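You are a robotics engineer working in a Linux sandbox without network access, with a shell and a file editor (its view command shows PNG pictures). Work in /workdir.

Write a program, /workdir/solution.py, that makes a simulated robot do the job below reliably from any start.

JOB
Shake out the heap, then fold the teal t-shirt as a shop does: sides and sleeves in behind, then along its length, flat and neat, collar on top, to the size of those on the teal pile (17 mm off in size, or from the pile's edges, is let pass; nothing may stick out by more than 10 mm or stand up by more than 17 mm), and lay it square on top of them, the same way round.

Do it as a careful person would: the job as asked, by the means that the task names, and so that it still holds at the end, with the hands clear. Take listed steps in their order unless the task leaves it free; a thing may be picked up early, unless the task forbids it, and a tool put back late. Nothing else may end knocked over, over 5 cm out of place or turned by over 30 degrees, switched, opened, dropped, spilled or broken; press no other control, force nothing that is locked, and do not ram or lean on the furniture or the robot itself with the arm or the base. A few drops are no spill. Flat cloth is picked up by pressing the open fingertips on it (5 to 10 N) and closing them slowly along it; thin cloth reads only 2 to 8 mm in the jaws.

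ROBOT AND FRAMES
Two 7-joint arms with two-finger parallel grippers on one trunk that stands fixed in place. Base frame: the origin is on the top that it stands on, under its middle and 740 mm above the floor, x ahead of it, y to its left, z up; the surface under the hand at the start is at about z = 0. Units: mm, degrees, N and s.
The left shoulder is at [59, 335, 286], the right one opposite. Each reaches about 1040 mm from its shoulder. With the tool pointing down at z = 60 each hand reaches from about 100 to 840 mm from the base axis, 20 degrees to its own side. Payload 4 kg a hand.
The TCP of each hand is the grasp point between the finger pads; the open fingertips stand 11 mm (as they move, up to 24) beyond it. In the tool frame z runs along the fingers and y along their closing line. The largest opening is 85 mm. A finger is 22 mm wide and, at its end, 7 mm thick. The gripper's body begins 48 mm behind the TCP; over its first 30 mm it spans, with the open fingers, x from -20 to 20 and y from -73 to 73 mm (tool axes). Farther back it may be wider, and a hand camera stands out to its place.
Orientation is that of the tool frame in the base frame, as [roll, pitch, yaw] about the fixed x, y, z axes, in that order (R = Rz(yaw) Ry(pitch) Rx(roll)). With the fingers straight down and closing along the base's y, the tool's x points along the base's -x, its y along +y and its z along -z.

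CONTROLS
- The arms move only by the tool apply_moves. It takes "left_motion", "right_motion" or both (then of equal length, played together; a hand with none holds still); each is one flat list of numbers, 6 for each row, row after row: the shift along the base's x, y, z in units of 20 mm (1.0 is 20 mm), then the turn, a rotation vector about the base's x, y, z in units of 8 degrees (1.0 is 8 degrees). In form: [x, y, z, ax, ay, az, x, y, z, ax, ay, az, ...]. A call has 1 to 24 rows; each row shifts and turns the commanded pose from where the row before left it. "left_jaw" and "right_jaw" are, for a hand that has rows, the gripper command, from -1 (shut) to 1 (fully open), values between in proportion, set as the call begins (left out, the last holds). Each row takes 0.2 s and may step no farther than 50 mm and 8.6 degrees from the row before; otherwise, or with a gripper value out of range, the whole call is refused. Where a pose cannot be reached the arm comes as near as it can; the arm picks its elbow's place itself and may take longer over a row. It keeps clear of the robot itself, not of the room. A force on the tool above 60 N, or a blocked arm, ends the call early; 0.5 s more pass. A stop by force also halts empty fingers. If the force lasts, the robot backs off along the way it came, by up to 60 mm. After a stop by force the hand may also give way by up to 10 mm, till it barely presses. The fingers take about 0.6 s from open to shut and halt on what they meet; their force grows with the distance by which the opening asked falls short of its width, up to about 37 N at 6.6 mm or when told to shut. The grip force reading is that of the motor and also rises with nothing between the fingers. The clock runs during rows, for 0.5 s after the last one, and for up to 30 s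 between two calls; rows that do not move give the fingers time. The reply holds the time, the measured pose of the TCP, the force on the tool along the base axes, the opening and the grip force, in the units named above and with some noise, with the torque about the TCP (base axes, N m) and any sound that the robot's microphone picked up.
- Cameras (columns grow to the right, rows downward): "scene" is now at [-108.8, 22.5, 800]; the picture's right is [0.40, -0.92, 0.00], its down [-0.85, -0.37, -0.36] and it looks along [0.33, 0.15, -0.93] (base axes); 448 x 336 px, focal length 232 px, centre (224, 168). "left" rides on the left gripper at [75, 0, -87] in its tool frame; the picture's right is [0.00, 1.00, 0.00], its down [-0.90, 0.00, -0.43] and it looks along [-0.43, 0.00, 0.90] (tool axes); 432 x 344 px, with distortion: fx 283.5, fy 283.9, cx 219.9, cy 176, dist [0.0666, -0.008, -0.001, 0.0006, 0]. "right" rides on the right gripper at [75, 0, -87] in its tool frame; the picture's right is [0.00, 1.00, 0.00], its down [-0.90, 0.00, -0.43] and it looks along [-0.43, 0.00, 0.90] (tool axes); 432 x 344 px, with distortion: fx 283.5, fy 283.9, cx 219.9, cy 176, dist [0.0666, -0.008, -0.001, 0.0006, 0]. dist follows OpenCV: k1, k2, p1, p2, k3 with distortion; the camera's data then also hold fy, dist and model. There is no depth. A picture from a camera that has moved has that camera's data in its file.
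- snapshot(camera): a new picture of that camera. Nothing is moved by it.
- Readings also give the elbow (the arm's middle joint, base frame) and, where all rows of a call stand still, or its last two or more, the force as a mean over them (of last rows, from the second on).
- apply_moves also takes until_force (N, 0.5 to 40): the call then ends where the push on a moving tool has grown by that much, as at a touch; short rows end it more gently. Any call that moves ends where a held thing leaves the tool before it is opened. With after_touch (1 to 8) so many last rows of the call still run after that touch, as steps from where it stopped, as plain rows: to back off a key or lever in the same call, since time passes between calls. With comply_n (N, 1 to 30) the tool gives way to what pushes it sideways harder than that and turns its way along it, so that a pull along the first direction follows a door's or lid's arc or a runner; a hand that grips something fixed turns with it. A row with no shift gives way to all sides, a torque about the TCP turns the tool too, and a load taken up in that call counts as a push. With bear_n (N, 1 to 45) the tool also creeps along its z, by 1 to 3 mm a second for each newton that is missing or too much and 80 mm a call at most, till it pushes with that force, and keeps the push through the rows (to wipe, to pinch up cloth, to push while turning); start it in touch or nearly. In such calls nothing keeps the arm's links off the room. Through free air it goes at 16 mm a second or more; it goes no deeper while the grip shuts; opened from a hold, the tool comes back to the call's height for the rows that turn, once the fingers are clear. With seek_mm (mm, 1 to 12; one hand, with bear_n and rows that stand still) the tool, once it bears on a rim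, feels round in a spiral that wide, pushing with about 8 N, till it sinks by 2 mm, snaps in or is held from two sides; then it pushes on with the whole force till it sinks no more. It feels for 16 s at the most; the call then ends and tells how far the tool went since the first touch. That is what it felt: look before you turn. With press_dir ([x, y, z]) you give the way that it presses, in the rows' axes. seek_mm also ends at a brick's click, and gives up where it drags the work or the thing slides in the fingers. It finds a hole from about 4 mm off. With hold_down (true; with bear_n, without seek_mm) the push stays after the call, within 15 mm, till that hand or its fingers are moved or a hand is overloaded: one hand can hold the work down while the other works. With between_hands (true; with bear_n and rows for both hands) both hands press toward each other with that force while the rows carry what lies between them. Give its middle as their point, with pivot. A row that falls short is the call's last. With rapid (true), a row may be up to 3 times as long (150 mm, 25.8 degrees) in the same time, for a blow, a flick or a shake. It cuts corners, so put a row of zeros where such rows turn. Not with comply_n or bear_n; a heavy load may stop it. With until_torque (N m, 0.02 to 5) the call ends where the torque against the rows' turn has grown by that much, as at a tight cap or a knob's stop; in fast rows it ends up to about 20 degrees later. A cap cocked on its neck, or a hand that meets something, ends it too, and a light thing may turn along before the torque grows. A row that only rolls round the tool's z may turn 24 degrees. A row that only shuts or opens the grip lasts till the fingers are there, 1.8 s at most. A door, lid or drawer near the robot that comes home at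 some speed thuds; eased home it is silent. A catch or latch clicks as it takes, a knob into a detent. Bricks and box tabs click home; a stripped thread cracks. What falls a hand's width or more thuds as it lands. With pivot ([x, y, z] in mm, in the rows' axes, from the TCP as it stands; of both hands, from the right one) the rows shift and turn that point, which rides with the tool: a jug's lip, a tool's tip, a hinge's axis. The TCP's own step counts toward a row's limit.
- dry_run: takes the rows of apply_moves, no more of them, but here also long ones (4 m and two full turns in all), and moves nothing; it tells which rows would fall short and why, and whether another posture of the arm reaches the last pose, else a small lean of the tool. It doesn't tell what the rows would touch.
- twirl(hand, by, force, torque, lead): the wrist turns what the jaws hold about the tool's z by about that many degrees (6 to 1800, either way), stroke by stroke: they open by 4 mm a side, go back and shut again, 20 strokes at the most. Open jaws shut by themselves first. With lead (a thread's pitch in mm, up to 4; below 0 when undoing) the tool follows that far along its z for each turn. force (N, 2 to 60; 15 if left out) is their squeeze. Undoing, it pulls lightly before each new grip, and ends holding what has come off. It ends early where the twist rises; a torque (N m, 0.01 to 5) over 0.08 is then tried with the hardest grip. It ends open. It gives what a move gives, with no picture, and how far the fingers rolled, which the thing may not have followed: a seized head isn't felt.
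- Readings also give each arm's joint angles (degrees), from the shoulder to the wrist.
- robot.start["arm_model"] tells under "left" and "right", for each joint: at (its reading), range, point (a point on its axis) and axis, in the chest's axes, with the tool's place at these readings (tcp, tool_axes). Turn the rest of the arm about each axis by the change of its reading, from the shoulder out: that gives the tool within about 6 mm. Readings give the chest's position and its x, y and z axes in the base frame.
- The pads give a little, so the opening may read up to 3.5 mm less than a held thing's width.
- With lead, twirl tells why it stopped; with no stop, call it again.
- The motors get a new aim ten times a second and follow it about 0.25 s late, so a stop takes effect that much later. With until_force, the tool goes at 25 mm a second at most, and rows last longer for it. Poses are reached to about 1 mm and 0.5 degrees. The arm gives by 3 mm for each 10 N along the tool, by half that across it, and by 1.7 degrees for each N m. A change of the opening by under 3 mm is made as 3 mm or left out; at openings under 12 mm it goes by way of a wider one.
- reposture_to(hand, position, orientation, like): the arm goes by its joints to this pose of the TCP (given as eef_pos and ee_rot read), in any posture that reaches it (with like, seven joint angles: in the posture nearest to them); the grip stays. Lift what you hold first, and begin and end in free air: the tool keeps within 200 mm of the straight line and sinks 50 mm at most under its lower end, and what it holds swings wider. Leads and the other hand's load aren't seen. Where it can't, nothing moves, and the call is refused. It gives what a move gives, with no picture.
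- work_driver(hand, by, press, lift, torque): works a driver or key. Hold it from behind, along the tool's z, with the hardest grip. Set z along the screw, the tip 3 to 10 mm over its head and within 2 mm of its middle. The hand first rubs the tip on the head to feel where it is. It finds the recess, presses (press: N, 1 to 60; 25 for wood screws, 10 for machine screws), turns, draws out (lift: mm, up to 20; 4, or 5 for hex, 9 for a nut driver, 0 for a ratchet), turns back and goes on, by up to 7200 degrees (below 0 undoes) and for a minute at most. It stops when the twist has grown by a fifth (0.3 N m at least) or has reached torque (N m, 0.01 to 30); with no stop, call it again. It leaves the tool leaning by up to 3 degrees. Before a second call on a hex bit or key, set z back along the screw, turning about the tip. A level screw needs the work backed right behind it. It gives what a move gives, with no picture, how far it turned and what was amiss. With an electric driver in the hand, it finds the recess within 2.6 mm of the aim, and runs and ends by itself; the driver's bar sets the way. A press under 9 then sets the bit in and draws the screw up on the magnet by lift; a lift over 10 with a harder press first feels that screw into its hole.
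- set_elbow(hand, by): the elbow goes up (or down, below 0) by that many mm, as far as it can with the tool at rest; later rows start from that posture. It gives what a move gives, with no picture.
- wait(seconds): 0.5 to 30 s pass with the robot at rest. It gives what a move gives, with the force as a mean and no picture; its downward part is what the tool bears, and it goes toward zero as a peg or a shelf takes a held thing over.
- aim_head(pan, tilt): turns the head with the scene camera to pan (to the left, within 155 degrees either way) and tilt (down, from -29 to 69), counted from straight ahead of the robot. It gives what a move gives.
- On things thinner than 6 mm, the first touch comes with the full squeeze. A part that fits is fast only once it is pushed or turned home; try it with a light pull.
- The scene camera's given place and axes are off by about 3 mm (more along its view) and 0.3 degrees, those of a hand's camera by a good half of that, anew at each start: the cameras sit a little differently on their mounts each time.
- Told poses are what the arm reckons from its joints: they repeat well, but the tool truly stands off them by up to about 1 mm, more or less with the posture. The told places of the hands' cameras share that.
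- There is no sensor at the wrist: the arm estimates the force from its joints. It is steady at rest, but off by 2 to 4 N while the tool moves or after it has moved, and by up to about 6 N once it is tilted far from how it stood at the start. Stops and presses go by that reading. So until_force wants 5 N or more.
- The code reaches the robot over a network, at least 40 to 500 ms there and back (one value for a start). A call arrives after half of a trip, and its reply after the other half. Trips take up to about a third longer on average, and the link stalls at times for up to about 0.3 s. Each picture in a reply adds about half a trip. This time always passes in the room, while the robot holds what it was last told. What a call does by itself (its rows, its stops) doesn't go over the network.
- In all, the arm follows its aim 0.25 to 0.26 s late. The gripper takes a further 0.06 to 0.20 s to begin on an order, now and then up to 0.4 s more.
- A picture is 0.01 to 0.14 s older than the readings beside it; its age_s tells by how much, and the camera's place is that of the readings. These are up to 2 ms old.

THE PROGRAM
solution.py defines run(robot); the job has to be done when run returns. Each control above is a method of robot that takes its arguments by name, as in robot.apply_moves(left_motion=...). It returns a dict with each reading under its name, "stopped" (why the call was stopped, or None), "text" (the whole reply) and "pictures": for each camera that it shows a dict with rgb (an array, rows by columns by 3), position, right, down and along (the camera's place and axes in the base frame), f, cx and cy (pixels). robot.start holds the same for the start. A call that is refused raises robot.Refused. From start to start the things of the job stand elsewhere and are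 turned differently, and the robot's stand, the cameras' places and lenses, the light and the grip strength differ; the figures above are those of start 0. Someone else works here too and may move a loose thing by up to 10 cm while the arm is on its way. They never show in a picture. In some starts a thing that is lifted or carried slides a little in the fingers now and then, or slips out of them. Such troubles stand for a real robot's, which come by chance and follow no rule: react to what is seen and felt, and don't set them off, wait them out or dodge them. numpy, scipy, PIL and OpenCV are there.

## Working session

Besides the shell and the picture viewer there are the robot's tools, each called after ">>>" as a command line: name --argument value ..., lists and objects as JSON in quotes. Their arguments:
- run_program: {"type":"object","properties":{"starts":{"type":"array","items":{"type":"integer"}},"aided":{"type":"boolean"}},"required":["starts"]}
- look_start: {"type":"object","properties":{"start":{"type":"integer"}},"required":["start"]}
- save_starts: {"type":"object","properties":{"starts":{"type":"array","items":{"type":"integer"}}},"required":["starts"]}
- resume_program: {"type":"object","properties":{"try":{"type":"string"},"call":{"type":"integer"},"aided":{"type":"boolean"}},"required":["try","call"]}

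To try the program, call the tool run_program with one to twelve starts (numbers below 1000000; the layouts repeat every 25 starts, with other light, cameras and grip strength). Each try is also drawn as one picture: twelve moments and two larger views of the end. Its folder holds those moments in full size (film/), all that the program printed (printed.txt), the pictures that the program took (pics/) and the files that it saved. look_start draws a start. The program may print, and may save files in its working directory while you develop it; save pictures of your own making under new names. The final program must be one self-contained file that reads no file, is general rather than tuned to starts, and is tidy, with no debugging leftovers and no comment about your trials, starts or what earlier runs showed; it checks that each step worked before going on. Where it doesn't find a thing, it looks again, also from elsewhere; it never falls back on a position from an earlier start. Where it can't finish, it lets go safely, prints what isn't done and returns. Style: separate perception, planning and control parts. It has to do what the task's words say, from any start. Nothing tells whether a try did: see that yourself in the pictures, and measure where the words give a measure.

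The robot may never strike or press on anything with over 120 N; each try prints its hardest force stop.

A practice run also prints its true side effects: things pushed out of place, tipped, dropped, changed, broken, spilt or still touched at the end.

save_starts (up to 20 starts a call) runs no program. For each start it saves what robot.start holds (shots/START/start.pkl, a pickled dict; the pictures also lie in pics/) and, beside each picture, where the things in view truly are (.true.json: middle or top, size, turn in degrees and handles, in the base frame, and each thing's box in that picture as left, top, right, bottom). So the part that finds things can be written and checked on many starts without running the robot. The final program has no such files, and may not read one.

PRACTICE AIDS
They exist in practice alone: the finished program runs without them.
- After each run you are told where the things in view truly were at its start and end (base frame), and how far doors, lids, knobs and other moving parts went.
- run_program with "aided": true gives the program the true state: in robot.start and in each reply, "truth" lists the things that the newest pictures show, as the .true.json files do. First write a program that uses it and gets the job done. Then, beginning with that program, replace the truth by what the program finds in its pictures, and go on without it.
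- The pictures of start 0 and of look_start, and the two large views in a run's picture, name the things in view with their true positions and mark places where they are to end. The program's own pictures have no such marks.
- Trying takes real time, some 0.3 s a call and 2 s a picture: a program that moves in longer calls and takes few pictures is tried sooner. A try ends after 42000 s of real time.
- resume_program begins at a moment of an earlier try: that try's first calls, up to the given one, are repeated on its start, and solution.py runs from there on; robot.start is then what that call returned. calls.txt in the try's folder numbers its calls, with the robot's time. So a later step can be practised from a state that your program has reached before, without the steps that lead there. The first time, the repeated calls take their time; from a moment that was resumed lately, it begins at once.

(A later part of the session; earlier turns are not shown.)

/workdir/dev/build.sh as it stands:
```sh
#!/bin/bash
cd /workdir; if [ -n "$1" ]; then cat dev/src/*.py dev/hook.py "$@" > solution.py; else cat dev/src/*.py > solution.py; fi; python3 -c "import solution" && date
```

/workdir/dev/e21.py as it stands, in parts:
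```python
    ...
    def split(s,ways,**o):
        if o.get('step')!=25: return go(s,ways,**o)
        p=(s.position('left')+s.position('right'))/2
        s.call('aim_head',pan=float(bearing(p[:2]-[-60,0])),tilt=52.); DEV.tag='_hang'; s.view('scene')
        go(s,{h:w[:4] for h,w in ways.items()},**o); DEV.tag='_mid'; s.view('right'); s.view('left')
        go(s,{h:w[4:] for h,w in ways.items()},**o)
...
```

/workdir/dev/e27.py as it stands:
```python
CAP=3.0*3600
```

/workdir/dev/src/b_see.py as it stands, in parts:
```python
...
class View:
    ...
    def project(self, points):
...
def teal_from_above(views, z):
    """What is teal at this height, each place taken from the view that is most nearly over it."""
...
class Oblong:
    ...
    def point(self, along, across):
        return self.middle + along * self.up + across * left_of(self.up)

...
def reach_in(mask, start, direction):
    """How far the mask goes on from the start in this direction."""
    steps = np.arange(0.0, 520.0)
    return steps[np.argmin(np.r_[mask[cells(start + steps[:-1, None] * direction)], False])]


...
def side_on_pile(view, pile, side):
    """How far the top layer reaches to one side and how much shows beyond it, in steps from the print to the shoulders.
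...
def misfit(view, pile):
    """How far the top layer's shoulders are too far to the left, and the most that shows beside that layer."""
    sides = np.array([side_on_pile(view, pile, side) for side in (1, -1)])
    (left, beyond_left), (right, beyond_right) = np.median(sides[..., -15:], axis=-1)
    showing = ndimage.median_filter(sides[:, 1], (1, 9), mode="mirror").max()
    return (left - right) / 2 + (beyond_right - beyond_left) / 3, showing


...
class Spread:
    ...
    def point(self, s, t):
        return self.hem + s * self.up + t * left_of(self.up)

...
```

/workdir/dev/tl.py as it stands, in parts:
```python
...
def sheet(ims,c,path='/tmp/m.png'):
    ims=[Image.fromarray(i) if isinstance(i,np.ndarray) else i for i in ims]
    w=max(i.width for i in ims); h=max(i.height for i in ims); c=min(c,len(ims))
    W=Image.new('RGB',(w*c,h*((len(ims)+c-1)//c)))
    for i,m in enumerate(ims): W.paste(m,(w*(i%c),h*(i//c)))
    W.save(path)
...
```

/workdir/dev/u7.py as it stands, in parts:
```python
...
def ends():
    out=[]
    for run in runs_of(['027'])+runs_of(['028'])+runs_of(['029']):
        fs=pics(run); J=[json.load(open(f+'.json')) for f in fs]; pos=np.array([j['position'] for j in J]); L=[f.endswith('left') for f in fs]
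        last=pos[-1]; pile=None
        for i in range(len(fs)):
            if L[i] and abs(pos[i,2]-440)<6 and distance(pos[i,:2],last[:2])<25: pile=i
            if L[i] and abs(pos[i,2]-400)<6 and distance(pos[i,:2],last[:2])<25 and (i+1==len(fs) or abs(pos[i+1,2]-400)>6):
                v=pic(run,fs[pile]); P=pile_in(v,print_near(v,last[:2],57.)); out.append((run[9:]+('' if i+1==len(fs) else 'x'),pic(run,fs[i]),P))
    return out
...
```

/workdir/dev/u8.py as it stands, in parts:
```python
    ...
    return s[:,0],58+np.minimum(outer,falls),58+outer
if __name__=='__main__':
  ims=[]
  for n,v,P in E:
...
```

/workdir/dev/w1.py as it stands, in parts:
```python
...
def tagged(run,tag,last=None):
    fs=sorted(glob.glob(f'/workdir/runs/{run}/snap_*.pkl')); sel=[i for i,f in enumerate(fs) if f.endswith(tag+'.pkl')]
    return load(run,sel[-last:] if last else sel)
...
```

```bash
cd /workdir; cat > /tmp/s.py <<'EOF'
exec(open('/workdir/dev/w1.py').read().split("if __name__")[0])
for run in ('027_start151','027_start164','027_start157'):
    vs=tagged(run,'_lay1')[:2]; line=(vs[0].place[1]+vs[1].place[1])/2; _,seen=teal_from_above(vs,4.)
    out=[]
    for x in (200,260,320,380,440,500):
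        out.append((x,int(reach_in(seen,np.array([x,line]),np.array([0,1.]))),int(reach_in(seen,np.array([x,line]),np.array([0,-1.])))))
    print(run,round(line),out)
EOF
python3 /tmp/s.py; dev/build.sh dev/e27.py; python3 dev/mock.py 027_start157 | cut -c1-120 | tail -8; diff -r dev/src_028 dev/src
```

```text
027_start151 74 [(200, 519, 517), (260, 519, 517), (320, 519, 519), (380, 519, 519), (440, 519, 519), (500, 519, 517)]
027_start164 119 [(200, 518, 337), (260, 518, 517), (320, 519, 517), (380, 519, 517), (440, 519, 517), (500, 519, 517)]
027_start157 -175 [(200, 517, 516), (260, 519, 518), (320, 519, 519), (380, 519, 519), (440, 519, 519), (500, 519, 519)]
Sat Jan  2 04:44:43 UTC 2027
misfit -3.5 0.0
felt 28.0
misfit -2.0 0.0
check it lies aside -2.0
check it hangs over 11.16
check it is too large 16.64
check a lower layer shows 0.0

diff -r dev/src_028/b_see.py dev/src/b_see.py
346a347,351
> def oversize(mask, shape):
>     """By how much the mask is longer or wider than the oblong."""
>     return float(np.max(np.ptp(shape.local(outline_of(mask)), axis=0) - [shape.length, shape.width]))
> 
> 
354c359
<     """How far the top layer reaches to one side at the shoulders, and how much shows beyond it.
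---
>     """How far the top layer reaches to one side and how much shows beyond it, in steps from the print to the shoulders.
358c363
<     s, t = np.meshgrid(np.arange(44.0, 73.0, 2.0), np.arange(58.0, 135.0), indexing="ij")
---
>     s, t = np.meshgrid(np.arange(14.0, 73.0, 2.0), np.arange(58.0, 135.0), indexing="ij")
366c371
<     return float(t[0, 0] + np.median(edge)), float(np.median(outer - edge))
---
>     return t[0, 0] + edge, outer - edge
370,372c375,379
<     """How far the top layer's shoulders are too far to the left, and the most that shows beside them."""
<     (left, beyond_left), (right, beyond_right) = [side_on_pile(view, pile, side) for side in (1, -1)]
<     return (left - right) / 2 + (beyond_right - beyond_left) / 3, max(beyond_left, beyond_right)
---
>     """How far the top layer's shoulders are too far to the left, and the most that shows beside that layer."""
>     sides = np.array([side_on_pile(view, pile, side) for side in (1, -1)])
>     (left, beyond_left), (right, beyond_right) = np.median(sides[..., -15:], axis=-1)
>     showing = ndimage.median_filter(sides[:, 1], (1, 9), mode="mirror").max()
>     return (left - right) / 2 + (beyond_right - beyond_left) / 3, showing
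diff -r dev/src_028/c_plan.py dev/src/c_plan.py
11a12
> HEM_ASIDE = 4.0
182c183
< def work_line(room):
---
> def work_line(room, least_half=180.0):
186c187
<     half = np.where(taken[:, 0] < 320, 225.0, 180.0)
---
>     half = np.maximum(np.where(taken[:, 0] < 320, 225.0, 0.0), least_half)
196c197
<     free = (np.linalg.norm(inner, axis=1) > 108) & ~room.pile.mask(32.0)[cells(inner)]
---
>     free = (np.linalg.norm(inner, axis=1) > 108) & ~(room.pile.mask(32.0) | grown(room.clutter, 36))[cells(inner)]
285c286
<     bent = np.mean(strip.chest())
---
>     bent = np.mean(strip.chest()) + HEM_ASIDE
diff -r dev/src_028/e_job.py dev/src/e_job.py
4c4
< PATIENCE = 1500.0
---
> PATIENCE = 2200.0
277c277
<         lane = replace(lane, half=lane.half - 15.0)
---
>         lane = replace(lane, middle=np.array([WORK_X, work_line(self.room, lane.half + 15.0)]), half=lane.half - 15.0)
417c417
<         off, showing = misfit(view, pile)
---
>         shirt, (off, showing) = on_pile(view, pile), misfit(view, pile)
419,420c419,421
<         self.check(sticking_out(on_pile(view, pile), pile), 20.0, "it hangs over")
<         self.check(showing, 10.0, "a lower layer shows")
---
>         self.check(sticking_out(shirt, pile), 20.0, "it hangs over")
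>         self.check(oversize(shirt, pile), 25.0, "it is too large")
>         self.check(showing, 7.0, "a lower layer shows")
```

```bash
cd /workdir; dev/build.sh; cp solution.py dev/clean_030.py; md5sum solution.py; grep -c -i "truth\|pickle\|DEV\b" solution.py
```

```text
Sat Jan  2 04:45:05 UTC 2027
c77ca66576223ae56cddcdff0227bbc8  solution.py
0
```

>>> run_program --starts '[200,202,204,206,207,211,214,215,217,220,222,223]' --aided false

```text
start 200: the program ran to its end; ended at 476 s after 228 calls; force stops 0; side effects: none; picture: runs/030_start200/film.png
truly, at the start (base frame, mm): teal t-shirt middle [160.0, 76.0, 32.0], its own corners (two of the hem, then the upper outer ends) [[89.0, 40.0, 1.0], [152.0, 76.0, 1.0], [245.0, 5.0, 1.0], [79.0, 124.0, 1.0]], the middle of its top edge [246.0, 88.0, 5.0], 21% lying open; folded teal t-shirt middle [261.0, 286.0, 52.0], turned -73.0 degrees; folded teal t-shirt middle [272.0, 288.0, 31.0], turned -72.0 degrees; folded teal t-shirt middle [265.0, 293.0, 10.0], turned -74.0 degrees
truly, at the end (base frame, mm): teal t-shirt middle [261.0, 289.0, 73.0], its own corners (two of the hem, then the upper outer ends) [[329.0, 373.0, 68.0], [366.0, 256.0, 71.0], [293.0, 246.0, 73.0], [256.0, 316.0, 72.0]], the middle of its top edge [373.0, 330.0, 61.0], 30% lying open; yellow duster middle [440.0, -420.0, 20.0], its own corners [[502.0, -412.0, 1.0], [578.0, -475.0, 17.0], [341.0, -524.0, 2.0], [393.0, -331.0, 1.0]], 26% lying open; folded teal t-shirt middle [261.0, 291.0, 52.0], turned -72.0 degrees; folded teal t-shirt middle [272.0, 292.0, 31.0], turned -71.0 degrees; folded teal t-shirt middle [265.0, 298.0, 10.0], turned -74.0 degrees
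Done: the shirt lies folded on the pile.

start 202: the program ran to its end; ended at 496 s after 229 calls; force stops 0; side effects: none; picture: runs/030_start202/film.png
truly, at the start (base frame, mm): teal t-shirt middle [233.0, 33.0, 32.0], its own corners (two of the hem, then the upper outer ends) [[155.0, 20.0, 1.0], [226.0, 36.0, 1.0], [293.0, -59.0, 1.0], [170.0, 104.0, 1.0]], the middle of its top edge [319.0, 20.0, 5.0], 21% lying open; folded teal t-shirt middle [278.0, 344.0, 52.0], turned -95.0 degrees; folded teal t-shirt middle [289.0, 338.0, 31.0], turned -94.0 degrees; folded teal t-shirt middle [283.0, 342.0, 10.0], turned -97.0 degrees
truly, at the end (base frame, mm): teal t-shirt middle [264.0, 343.0, 74.0], its own corners (two of the hem, then the upper outer ends) [[348.0, 364.0, 69.0], [332.0, 283.0, 69.0], [293.0, 344.0, 77.0], [292.0, 389.0, 75.0]], the middle of its top edge [390.0, 338.0, 64.0], 31% lying open; yellow duster middle [440.0, -420.0, 20.0], its own corners [[502.0, -412.0, 1.0], [578.0, -475.0, 17.0], [341.0, -525.0, 2.0], [389.0, -329.0, 1.0]], 27% lying open; folded teal t-shirt middle [283.0, 342.0, 10.0], turned -97.0 degrees
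Done: the shirt lies folded on the pile.

start 204: the program ran to its end; ended at 463 s after 218 calls; force stops 0; side effects: none; picture: runs/030_start204/film.png
truly, at the start (base frame, mm): teal t-shirt middle [151.0, 168.0, 32.0], its own corners (two of the hem, then the upper outer ends) [[74.0, 147.0, 1.0], [144.0, 170.0, 1.0], [219.0, 81.0, 1.0], [82.0, 232.0, 1.0]], the middle of its top edge [238.0, 162.0, 5.0], 21% lying open; folded teal t-shirt middle [293.0, 353.0, 52.0], turned -99.0 degrees; folded teal t-shirt middle [303.0, 344.0, 31.0], turned -98.0 degrees; folded teal t-shirt middle [297.0, 349.0, 10.0], turned -101.0 degrees; yellow duster middle [440.0, -320.0, 20.0], its own corners [[502.0, -312.0, 1.0], [578.0, -375.0, 17.0], [341.0, -425.0, 2.0], [389.0, -229.0, 1.0]], 27% lying open
truly, at the end (base frame, mm): teal t-shirt middle [285.0, 355.0, 73.0], its own corners (two of the hem, then the upper outer ends) [[371.0, 397.0, 71.0], [366.0, 295.0, 72.0], [296.0, 304.0, 75.0], [300.0, 359.0, 73.0]], the middle of its top edge [404.0, 332.0, 63.0], 30% lying open; folded teal t-shirt middle [293.0, 353.0, 52.0], turned -99.0 degrees; folded teal t-shirt middle [303.0, 344.0, 31.0], turned -98.0 degrees; leaflet middle [537.0, -720.0, 133.0], turned -90.0 degrees; folded teal t-shirt middle [297.0, 349.0, 10.0], turned -101.0 degrees; yellow duster middle [440.0, -320.0, 20.0], its own corners [[502.0, -312.0, 1.0], [578.0, -375.0, 17.0], [341.0, -425.0, 2.0], [389.0, -229.0, 1.0]], 27% lying open; sanding block middle [107.0, -575.0, 18.0], turned -90.0 degrees
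Done: the shirt lies folded on the pile.

start 206: the program ran to its end; ended at 556 s after 223 calls; force stops 0; side effects: none; picture: runs/030_start206/film.png
truly, at the start (base frame, mm): teal t-shirt middle [243.0, 221.0, 32.0], its own corners (two of the hem, then the upper outer ends) [[169.0, 193.0, 1.0], [236.0, 222.0, 1.0], [319.0, 141.0, 1.0], [168.0, 278.0, 1.0]], the middle of its top edge [330.0, 223.0, 5.0], 21% lying open; folded teal t-shirt middle [135.0, 564.0, 52.0], turned -75.0 degrees; yellow duster middle [440.0, -220.0, 20.0], its own corners [[502.0, -212.0, 1.0], [578.0, -275.0, 17.0], [341.0, -325.0, 2.0], [389.0, -129.0, 1.0]], 27% lying open; folded teal t-shirt middle [140.0, 572.0, 10.0], turned -76.0 degrees
truly, at the end (base frame, mm): teal t-shirt middle [123.0, 560.0, 73.0], its own corners (two of the hem, then the upper outer ends) [[195.0, 637.0, 71.0], [221.0, 547.0, 68.0], [157.0, 521.0, 79.0], [104.0, 596.0, 72.0]], the middle of its top edge [235.0, 596.0, 64.0], 29% lying open; leaflet middle [537.0, -620.0, 133.0], turned -90.0 degrees; folded teal t-shirt middle [141.0, 569.0, 10.0], turned -76.0 degrees; wooden caddy middle [228.0, -675.0, 35.0], turned -90.0 degrees; sanding block middle [107.0, -475.0, 18.0], turned -90.0 degrees
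Done: the shirt lies folded on the pile.

start 207: the program ran to its end; ended at 516 s after 227 calls; force stops 0; side effects: none; picture: runs/030_start207/film.png
truly, at the start (base frame, mm): teal t-shirt middle [219.0, -14.0, 32.0], its own corners (two of the hem, then the upper outer ends) [[148.0, -50.0, 1.0], [211.0, -14.0, 1.0], [304.0, -85.0, 1.0], [138.0, 34.0, 1.0]], the middle of its top edge [305.0, -2.0, 5.0], 20% lying open; yellow duster middle [440.0, -520.0, 20.0], its own corners [[502.0, -512.0, 1.0], [578.0, -575.0, 17.0], [341.0, -625.0, 2.0], [389.0, -429.0, 1.0]], 27% lying open; folded teal t-shirt middle [237.0, 169.0, 52.0], turned -101.0 degrees; folded teal t-shirt middle [247.0, 158.0, 31.0], turned -100.0 degrees
truly, at the end (base frame, mm): teal t-shirt middle [227.0, 170.0, 74.0], its own corners (two of the hem, then the upper outer ends) [[339.0, 214.0, 71.0], [319.0, 92.0, 71.0], [231.0, 104.0, 72.0], [257.0, 215.0, 72.0]], the middle of its top edge [332.0, 149.0, 64.0], 29% lying open; yellow duster middle [440.0, -520.0, 20.0], its own corners [[502.0, -512.0, 1.0], [578.0, -575.0, 17.0], [341.0, -625.0, 2.0], [389.0, -429.0, 1.0]], 27% lying open
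Done: the shirt lies folded on the pile.

start 211: the program ran to its end; ended at 3519 s after 1619 calls; force stops 0; side effects: none; picture: runs/030_start211/film.png
truly, at the start (base frame, mm): teal t-shirt middle [245.0, 50.0, 32.0], its own corners (two of the hem, then the upper outer ends) [[167.0, 41.0, 1.0], [239.0, 53.0, 1.0], [300.0, -45.0, 1.0], [186.0, 124.0, 1.0]], the middle of its top edge [331.0, 32.0, 5.0], 20% lying open; folded teal t-shirt middle [286.0, 342.0, 52.0], turned -112.0 degrees; folded teal t-shirt middle [293.0, 336.0, 31.0], turned -110.0 degrees; folded teal t-shirt middle [289.0, 346.0, 10.0], turned -113.0 degrees
truly, at the end (base frame, mm): teal t-shirt middle [285.0, 351.0, 73.0], its own corners (two of the hem, then the upper outer ends) [[403.0, 364.0, 72.0], [339.0, 288.0, 70.0], [342.0, 331.0, 67.0], [347.0, 379.0, 72.0]], the middle of its top edge [404.0, 329.0, 64.0], 30% lying open; folded teal t-shirt middle [290.0, 348.0, 52.0], turned -114.0 degrees; yellow duster middle [435.0, -423.0, 20.0], its own corners [[502.0, -412.0, 1.0], [578.0, -475.0, 17.0], [345.0, -530.0, 2.0], [357.0, -328.0, 1.0]], 27% lying open; folded teal t-shirt middle [296.0, 342.0, 31.0], turned -112.0 degrees; folded teal t-shirt middle [289.0, 346.0, 10.0], turned -113.0 degrees
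Beginning again: a lower layer shows by 26 mm.
Beginning again: the shirt does not come to lie flat.
Beginning again: it hangs over by 21 mm.
Beginning again: a lower layer shows by 31 mm.
Not done: the shirt does not lie neat and square on the pile (a lower layer shows by 35 mm).

start 214: the program ran to its end; ended at 987 s after 449 calls; force stops 0; side effects: none; picture: runs/030_start214/film.png
truly, at the start (base frame, mm): teal t-shirt middle [254.0, 244.0, 32.0], its own corners (two of the hem, then the upper outer ends) [[179.0, 272.0, 1.0], [249.0, 250.0, 1.0], [259.0, 134.0, 1.0], [235.0, 337.0, 1.0]], the middle of its top edge [321.0, 189.0, 5.0], 21% lying open; yellow duster middle [440.0, -170.0, 20.0], its own corners [[502.0, -162.0, 1.0], [578.0, -225.0, 17.0], [341.0, -274.0, 2.0], [389.0, -79.0, 1.0]], 27% lying open; folded teal t-shirt middle [229.0, 592.0, 52.0], turned -59.0 degrees; folded teal t-shirt middle [238.0, 591.0, 31.0], turned -58.0 degrees
truly, at the end (base frame, mm): teal t-shirt middle [215.0, 582.0, 73.0], its own corners (two of the hem, then the upper outer ends) [[264.0, 653.0, 70.0], [322.0, 591.0, 64.0], [247.0, 564.0, 76.0], [217.0, 631.0, 72.0]], the middle of its top edge [322.0, 637.0, 64.0], 29% lying open; leaflet middle [538.0, -570.0, 133.0], turned -90.0 degrees; folded teal t-shirt middle [237.0, 594.0, 31.0], turned -60.0 degrees; wooden caddy middle [228.0, -625.0, 35.0], turned -90.0 degrees; sanding block middle [107.0, -425.0, 18.0], turned -90.0 degrees
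Beginning again: it is too large by 27 mm.
Done: the shirt lies folded on the pile.

start 215: the program ran to its end; ended at 469 s after 211 calls; force stops 0; side effects: none; picture: runs/030_start215/film.png
truly, at the start (base frame, mm): teal t-shirt middle [257.0, 190.0, 32.0], its own corners (two of the hem, then the upper outer ends) [[180.0, 210.0, 1.0], [251.0, 195.0, 1.0], [273.0, 81.0, 1.0], [228.0, 280.0, 1.0]], the middle of its top edge [330.0, 142.0, 5.0], 20% lying open; folded teal t-shirt middle [275.0, 471.0, 52.0], turned -116.0 degrees; folded teal t-shirt middle [281.0, 468.0, 31.0], turned -115.0 degrees; folded teal t-shirt middle [278.0, 476.0, 10.0], turned -117.0 degrees
truly, at the end (base frame, mm): teal t-shirt middle [260.0, 471.0, 74.0], its own corners (two of the hem, then the upper outer ends) [[360.0, 462.0, 73.0], [324.0, 394.0, 69.0], [254.0, 423.0, 74.0], [296.0, 495.0, 71.0]], the middle of its top edge [371.0, 433.0, 64.0], 29% lying open; folded teal t-shirt middle [281.0, 468.0, 31.0], turned -115.0 degrees; folded teal t-shirt middle [278.0, 476.0, 10.0], turned -117.0 degrees; leaflet middle [537.0, -670.0, 133.0], turned -90.0 degrees; sanding block middle [107.0, -525.0, 18.0], turned -90.0 degrees; wooden caddy middle [228.0, -725.0, 35.0], turned -90.0 degrees
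Done: the shirt lies folded on the pile.

start 217: the program ran to its end; ended at 533 s after 211 calls; force stops 0; side effects: none; picture: runs/030_start217/film.png
truly, at the start (base frame, mm): teal t-shirt middle [163.0, 105.0, 32.0], its own corners (two of the hem, then the upper outer ends) [[89.0, 74.0, 1.0], [155.0, 106.0, 1.0], [242.0, 28.0, 1.0], [85.0, 159.0, 1.0]], the middle of its top edge [250.0, 111.0, 5.0], 20% lying open; folded teal t-shirt middle [280.0, 313.0, 52.0], turned -77.0 degrees; folded teal t-shirt middle [291.0, 318.0, 31.0], turned -76.0 degrees; folded teal t-shirt middle [285.0, 323.0, 10.0], turned -79.0 degrees; yellow duster middle [440.0, -420.0, 20.0], its own corners [[502.0, -412.0, 1.0], [578.0, -475.0, 17.0], [341.0, -525.0, 2.0], [389.0, -329.0, 1.0]], 27% lying open
truly, at the end (base frame, mm): teal t-shirt middle [272.0, 310.0, 73.0], its own corners (two of the hem, then the upper outer ends) [[346.0, 384.0, 70.0], [367.0, 291.0, 70.0], [320.0, 262.0, 71.0], [273.0, 371.0, 72.0]], the middle of its top edge [386.0, 341.0, 64.0], 28% lying open; yellow duster middle [440.0, -420.0, 20.0], its own corners [[502.0, -412.0, 1.0], [578.0, -475.0, 17.0], [341.0, -525.0, 2.0], [389.0, -329.0, 1.0]], 27% lying open; folded teal t-shirt middle [279.0, 319.0, 52.0], turned -80.0 degrees; folded teal t-shirt middle [284.0, 322.0, 10.0], turned -78.0 degrees
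Done: the shirt lies folded on the pile.

start 220: the program ran to its end; ended at 510 s after 224 calls; force stops 0; side effects: none; picture: runs/030_start220/film.png
truly, at the start (base frame, mm): teal t-shirt middle [189.0, -23.0, 32.0], its own corners (two of the hem, then the upper outer ends) [[118.0, -60.0, 1.0], [181.0, -23.0, 1.0], [274.0, -93.0, 1.0], [107.0, 25.0, 1.0]], the middle of its top edge [275.0, -10.0, 5.0], 21% lying open; yellow duster middle [440.0, -520.0, 20.0], its own corners [[502.0, -512.0, 1.0], [578.0, -575.0, 17.0], [341.0, -625.0, 2.0], [389.0, -429.0, 1.0]], 27% lying open; folded teal t-shirt middle [254.0, 177.0, 52.0], turned -77.0 degrees; folded teal t-shirt middle [265.0, 181.0, 31.0], turned -75.0 degrees
truly, at the end (base frame, mm): teal t-shirt middle [246.0, 175.0, 74.0], its own corners (two of the hem, then the upper outer ends) [[309.0, 260.0, 68.0], [336.0, 143.0, 67.0], [277.0, 144.0, 77.0], [248.0, 218.0, 78.0]], the middle of its top edge [370.0, 204.0, 59.0], 30% lying open; yellow duster middle [440.0, -520.0, 20.0], its own corners [[502.0, -512.0, 1.0], [578.0, -575.0, 17.0], [341.0, -625.0, 2.0], [389.0, -429.0, 1.0]], 27% lying open
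Done: the shirt lies folded on the pile.

start 222: the program ran to its end; ended at 488 s after 207 calls; force stops 0; side effects: none; picture: runs/030_start222/film.png
truly, at the start (base frame, mm): teal t-shirt middle [242.0, 244.0, 32.0], its own corners (two of the hem, then the upper outer ends) [[164.0, 229.0, 1.0], [235.0, 246.0, 1.0], [303.0, 152.0, 1.0], [178.0, 313.0, 1.0]], the middle of its top edge [328.0, 231.0, 5.0], 21% lying open; folded teal t-shirt middle [270.0, 503.0, 52.0], turned -103.0 degrees; folded teal t-shirt middle [279.0, 493.0, 31.0], turned -102.0 degrees; yellow duster middle [440.0, -220.0, 20.0], its own corners [[502.0, -212.0, 1.0], [578.0, -275.0, 17.0], [341.0, -325.0, 2.0], [389.0, -129.0, 1.0]], 27% lying open
truly, at the end (base frame, mm): teal t-shirt middle [260.0, 512.0, 73.0], its own corners (two of the hem, then the upper outer ends) [[354.0, 538.0, 70.0], [338.0, 459.0, 71.0], [263.0, 470.0, 72.0], [288.0, 557.0, 75.0]], the middle of its top edge [377.0, 484.0, 64.0], 29% lying open; folded teal t-shirt middle [270.0, 503.0, 52.0], turned -103.0 degrees; folded teal t-shirt middle [279.0, 493.0, 31.0], turned -102.0 degrees; leaflet middle [537.0, -620.0, 133.0], turned -90.0 degrees; folded teal t-shirt middle [274.0, 502.0, 10.0], turned -105.0 degrees; wooden caddy middle [228.0, -675.0, 35.0], turned -90.0 degrees; sanding block middle [107.0, -475.0, 18.0], turned -90.0 degrees
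Done: the shirt lies folded on the pile.

start 223: the program ran to its end; ended at 524 s after 213 calls; force stops 0; side effects: none; picture: runs/030_start223/film.png
truly, at the start (base frame, mm): teal t-shirt middle [125.0, 173.0, 32.0], its own corners (two of the hem, then the upper outer ends) [[51.0, 146.0, 1.0], [118.0, 174.0, 1.0], [200.0, 92.0, 1.0], [51.0, 231.0, 1.0]], the middle of its top edge [212.0, 174.0, 5.0], 20% lying open; folded teal t-shirt middle [289.0, 505.0, 52.0], turned -82.0 degrees; folded teal t-shirt middle [301.0, 510.0, 31.0], turned -81.0 degrees; folded teal t-shirt middle [294.0, 514.0, 10.0], turned -83.0 degrees; yellow duster middle [440.0, -270.0, 20.0], its own corners [[502.0, -262.0, 1.0], [578.0, -325.0, 17.0], [341.0, -375.0, 2.0], [389.0, -179.0, 1.0]], 27% lying open
truly, at the end (base frame, mm): teal t-shirt middle [274.0, 508.0, 74.0], its own corners (two of the hem, then the upper outer ends) [[340.0, 599.0, 67.0], [337.0, 488.0, 69.0], [315.0, 466.0, 71.0], [341.0, 524.0, 74.0]], the middle of its top edge [405.0, 516.0, 63.0], 31% lying open; folded teal t-shirt middle [289.0, 505.0, 52.0], turned -82.0 degrees; folded teal t-shirt middle [301.0, 510.0, 31.0], turned -81.0 degrees; folded teal t-shirt middle [294.0, 514.0, 10.0], turned -83.0 degrees; leaflet middle [537.0, -670.0, 133.0], turned -90.0 degrees; sanding block middle [107.0, -525.0, 18.0], turned -90.0 degrees; wooden caddy middle [228.0, -725.0, 35.0], turned -90.0 degrees
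Done: the shirt lies folded on the pile.
```

```bash
cd /workdir; sed -i "s/for run in runs_of(\['027'\])+runs_of(\['028'\])+runs_of(\['029'\]):/for run in sum([runs_of([no]) for no in os.environ.get('R','027 028 029 030').split()],[]):/" dev/u7.py; python3 dev/u7.py | tail -17; cat > dev/u9.py <<'EOF'
exec(open('/workdir/dev/u8.py').read().split("if __name__=='__main__':\n  ims")[0])
ims=[]
for n,v,P in E:
    if n.rstrip('x') not in sys.argv[1:]: continue
    mm=.9; s,t=np.meshgrid(np.arange(130,-125,-mm),np.arange(122,-122,-mm),indexing='ij')
    px=v.project(np.dstack([P.point(s[...,None],t[...,None]),np.full(s.shape,P.top+20)])).astype(np.float32)
    im=np.clip(cv2.remap(v.rgb.astype(np.float32),px,None,cv2.INTER_CUBIC)*270,0,255).astype(np.uint8)
    for side in(1,-1):
        e,b=side_on_pile(v,P,side)
        for a,x,y in zip(np.arange(72.,0,-2)[:len(e)][::-1],e,b):
            if y>0: cv2.circle(im,(int((122-side*x)/mm),int((130-a)/mm)),1,(255,0,0),-1)
    cv2.putText(im,n+' %.0f %d'%misfit(v,P),(3,12),0,.45,(255,0,0),1); ims.append(im)
sheet(ims,5)
EOF
python3 dev/u9.py 200 202 204 206 207 211 214 215 217 220 222 223
```

```text
  98 pile 219x179 | ext 233x193 | own 232x186 turn  0.5 | out t  4.4  3.2 s  2.2 -1.3 | over 13 misfit   6.0  0.0
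 200 pile 220x178 | ext 221x201 | own 220x192 turn  0.0 | out t  4.3  5.7 s  1.5 -0.0 | over 14 misfit   2.5  0.0
 202 pile 219x178 | ext 236x202 | own 235x194 turn -2.9 | out t  3.3  3.4 s  2.5  0.6 | over 16 misfit  -5.5  0.0
 204 pile 220x179 | ext 234x197 | own 232x188 turn  1.0 | out t  4.9  4.2 s  2.9 -1.0 | over 10 misfit   1.5  0.0
 206 pile 221x180 | ext 233x193 | own 228x187 turn  2.9 | out t  2.1  2.2 s  1.7  0.5 | over 9 misfit   3.0  2.0
 207 pile 218x178 | ext 215x196 | own 216x188 turn  0.5 | out t  3.1  5.7 s  0.8 -0.5 | over 11 misfit  -0.3  6.0
211x pile 221x179 | ext 241x186 | own 241x182 turn  0.5 | out t  1.4  2.8 s -0.4  0.4 | over 10 misfit   2.5 27.0
211x pile 220x180 | ext 240x210 | own 239x197 turn -5.5 | out t  3.9  6.2 s -1.2  0.8 | over 21 misfit  -8.5  1.0
211x pile 220x180 | ext 235x199 | own 228x199 turn -1.2 | out t  0.0  1.1 s  4.9  1.5 | over 12 misfit  -0.5 31.0
 211 pile 221x181 | ext 236x202 | own 236x196 turn  2.1 | out t  2.0  3.7 s  1.0  0.0 | over 13 misfit   3.5 35.0
214x pile 220x179 | ext 247x193 | own 242x185 turn  0.0 | out t  4.1  4.3 s  4.6  0.8 | over 20 misfit   4.5  0.0
 214 pile 220x179 | ext 238x190 | own 234x183 turn -3.3 | out t  2.9  3.9 s  1.8  0.1 | over 11 misfit  -5.0  0.0
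 215 pile 219x177 | ext 230x188 | own 226x180 turn  0.2 | out t  5.2  3.2 s  4.2 -0.6 | over 7 misfit  -2.0  1.0
 217 pile 222x180 | ext 232x193 | own 229x185 turn -0.7 | out t  4.5  4.7 s  3.5  0.3 | over 8 misfit  -1.5  0.0
 220 pile 220x178 | ext 230x197 | own 229x192 turn -3.1 | out t  0.5  0.7 s  0.8  0.6 | over 11 misfit  -3.0  0.0
 222 pile 218x178 | ext 232x187 | own 230x183 turn  0.7 | out t  2.1  2.4 s  1.9 -0.3 | over 10 misfit   5.5  0.0
 223 pile 219x177 | ext 242x193 | own 242x189 turn  1.7 | out t  3.1  2.0 s  1.5  0.0 | over 14 misfit   6.5  0.0
```

```bash
cd /workdir; md5sum solution.py dev/clean_030.py; cat dev/u9.py; cat dev/u7.py; grep -n "def side_on_pile" -A75 dev/src/b_see.py
```

```text
c77ca66576223ae56cddcdff0227bbc8  solution.py
c77ca66576223ae56cddcdff0227bbc8  dev/clean_030.py
exec(open('/workdir/dev/u8.py').read().split("if __name__=='__main__':\n  ims")[0])
ims=[]
for n,v,P in E:
    if n.rstrip('x') not in sys.argv[1:]: continue
    mm=.9; s,t=np.meshgrid(np.arange(130,-125,-mm),np.arange(122,-122,-mm),indexing='ij')
    px=v.project(np.dstack([P.point(s[...,None],t[...,None]),np.full(s.shape,P.top+20)])).astype(np.float32)
    im=np.clip(cv2.remap(v.rgb.astype(np.float32),px,None,cv2.INTER_CUBIC)*270,0,255).astype(np.uint8)
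    for side in(1,-1):
        e,b=side_on_pile(v,P,side)
        for a,x,y in zip(np.arange(72.,0,-2)[:len(e)][::-1],e,b):
            if y>0: cv2.circle(im,(int((122-side*x)/mm),int((130-a)/mm)),1,(255,0,0),-1)
    cv2.putText(im,n+' %.0f %d'%misfit(v,P),(3,12),0,.45,(255,0,0),1); ims.append(im)
sheet(ims,5)
"""All end views, with the pile as the program saw it."""
exec(open('/workdir/dev/tl.py').read()); KEEP=View.robot_mask
exec(open('/workdir/dev/u1.py').read())
def ends():
    out=[]
    for run in sum([runs_of([no]) for no in os.environ.get('R','027 028 029 030').split()],[]):
        fs=pics(run); J=[json.load(open(f+'.json')) for f in fs]; pos=np.array([j['position'] for j in J]); L=[f.endswith('left') for f in fs]
        last=pos[-1]; pile=None
        for i in range(len(fs)):
            if L[i] and abs(pos[i,2]-440)<6 and distance(pos[i,:2],last[:2])<25: pile=i
            if L[i] and abs(pos[i,2]-400)<6 and distance(pos[i,:2],last[:2])<25 and (i+1==len(fs) or abs(pos[i+1,2]-400)>6):
                v=pic(run,fs[pile]); P=pile_in(v,print_near(v,last[:2],57.)); out.append((run[9:]+('' if i+1==len(fs) else 'x'),pic(run,fs[i]),P))
    return out
if __name__=='__main__':
    E=ends(); pickle.dump([(n,v.__dict__,P.__dict__) for n,v,P in E],open('/tmp/ends.pkl','wb'))
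    for n,v,P in E:
        m=on_pile(v,P); own=fit_oblong(m,P.middle,P.up,0); o=P.local(outline_of(m)); b=own.local(outline_of(m))
        print('%4s pile %dx%d | ext %dx%d | own %dx%d turn %4.1f | out t %4.1f %4.1f s %4.1f %4.1f | over %d misfit %5.1f %4.1f'%(n,P.length,P.width,*np.ptp(o,axis=0),own.length,own.width,wrap(bearing(own.up)-bearing(P.up)),b[:,1].max()-own.width/2,-b[:,1].min()-own.width/2,b[:,0].max()-own.length/2,-b[:,0].min()-own.length/2,sticking_out(m,P),*misfit(v,P)))
358:def side_on_pile(view, pile, side):
359-    """How far the top layer reaches to one side and how much shows beyond it, in steps from the print to the shoulders.
360-
361-    Where a lower layer shows, the top layer's edge draws a dark line on it.
362-    """
363-    s, t = np.meshgrid(np.arange(14.0, 73.0, 2.0), np.arange(58.0, 135.0), indexing="ij")
364-    spots = np.dstack([pile.point(s[..., None], side * t[..., None]), np.full(s.shape, pile.top + 20.0)])
365-    pixels = view.project(spots).astype(np.float32)
366-    bright, cloth = [cv2.remap(layer.astype(np.float32), pixels, None, cv2.INTER_LINEAR) for layer in (view.bright, view.cloth)]
367-    bright = ndimage.gaussian_filter(np.log(bright + 0.01), (1.5, 0.5))
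368-    outer = np.argmax(np.c_[cloth < 0.5, np.ones(len(s))], axis=1)
369-    falls = np.argmax(np.c_[bright[:, :-5] - bright[:, 5:] > 0.12, np.ones(len(s))], axis=1) + 8
370-    edge = np.minimum(outer, falls)
371-    return t[0, 0] + edge, outer - edge
372-
373-
374-def misfit(view, pile):
375-    """How far the top layer's shoulders are too far to the left, and the most that shows beside that layer."""
376-    sides = np.array([side_on_pile(view, pile, side) for side in (1, -1)])
377-    (left, beyond_left), (right, beyond_right) = np.median(sides[..., -15:], axis=-1)
378-    showing = ndimage.median_filter(sides[:, 1], (1, 9), mode="mirror").max()
379-    return (left - right) / 2 + (beyond_right - beyond_left) / 3, showing
380-
381-
382-def has_moved(shirt, views):
383-    """Whether much of what was teal is now seen to be bare."""
384-    teal, seen = teal_footprint(views)
385-    bare = grown(shirt, -10) & seen & ~teal
386-    return area_of(grown(bare, -4)) > 1200.0
387-
388-
389-@dataclass
390-class Room:
391-    wall: float
392-    clutter: np.ndarray
393-    pile: Oblong
394-
395-
396-def loose_teal(teal, room):
397-    """The shirt: the largest teal part that is not the pile."""
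398-    return largest_part(grown(grown(teal & ~room.pile.mask(20.0), -5), 5) & teal)
399-
400-
401-def beside_pile(view, pile):
402-    """Takes the pile, with all that it hides, out of what the view sees."""
403-    box = [np.r_[pile.point(a * (pile.length / 2 + 12), b * (pile.width / 2 + 14)), z]
404-           for a in (-1, 1) for b in (-1, 1) for z in (0.0, pile.top)]
405-    covered = np.zeros(view.hidden.shape, np.uint8)
406-    cv2.fillConvexPoly(covered, cv2.convexHull(view.project(box).astype(np.int32)), 1)
407-    view.hidden = view.hidden | (covered > 0)
408-    return view
409-
410-
411-@dataclass
412-class Spread:
413-    """A shirt that lies flat: s counts from the hem to the collar, t to the left of its middle line."""
414-    hem: np.ndarray
415-    up: np.ndarray
416-    length: float
417-    half: float
418-    outline: np.ndarray
419-
420-    def point(self, s, t):
421-        return self.hem + s * self.up + t * left_of(self.up)
422-
423-    def local(self, xy):
424-        return (xy - self.hem) @ np.c_[self.up, left_of(self.up)]
425-
426-    def edge(self, side, first, last):
427-        """The points (s, t) of the outline's left (1) or right (-1) side, every 5 mm."""
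428-        points = self.local(self.outline)
429-        stations = np.arange(first, last, 5.0)
430-        near = abs(points[:, 0] - stations[:, None]) < 2.5
431-        if not near.any(axis=1).all() or len(stations) < 2:
432-            raise Setback("the shirt does not lie spread")
433-        return np.c_[stations, side * np.where(near, side * points[:, 1], -np.inf).max(axis=1)]
```

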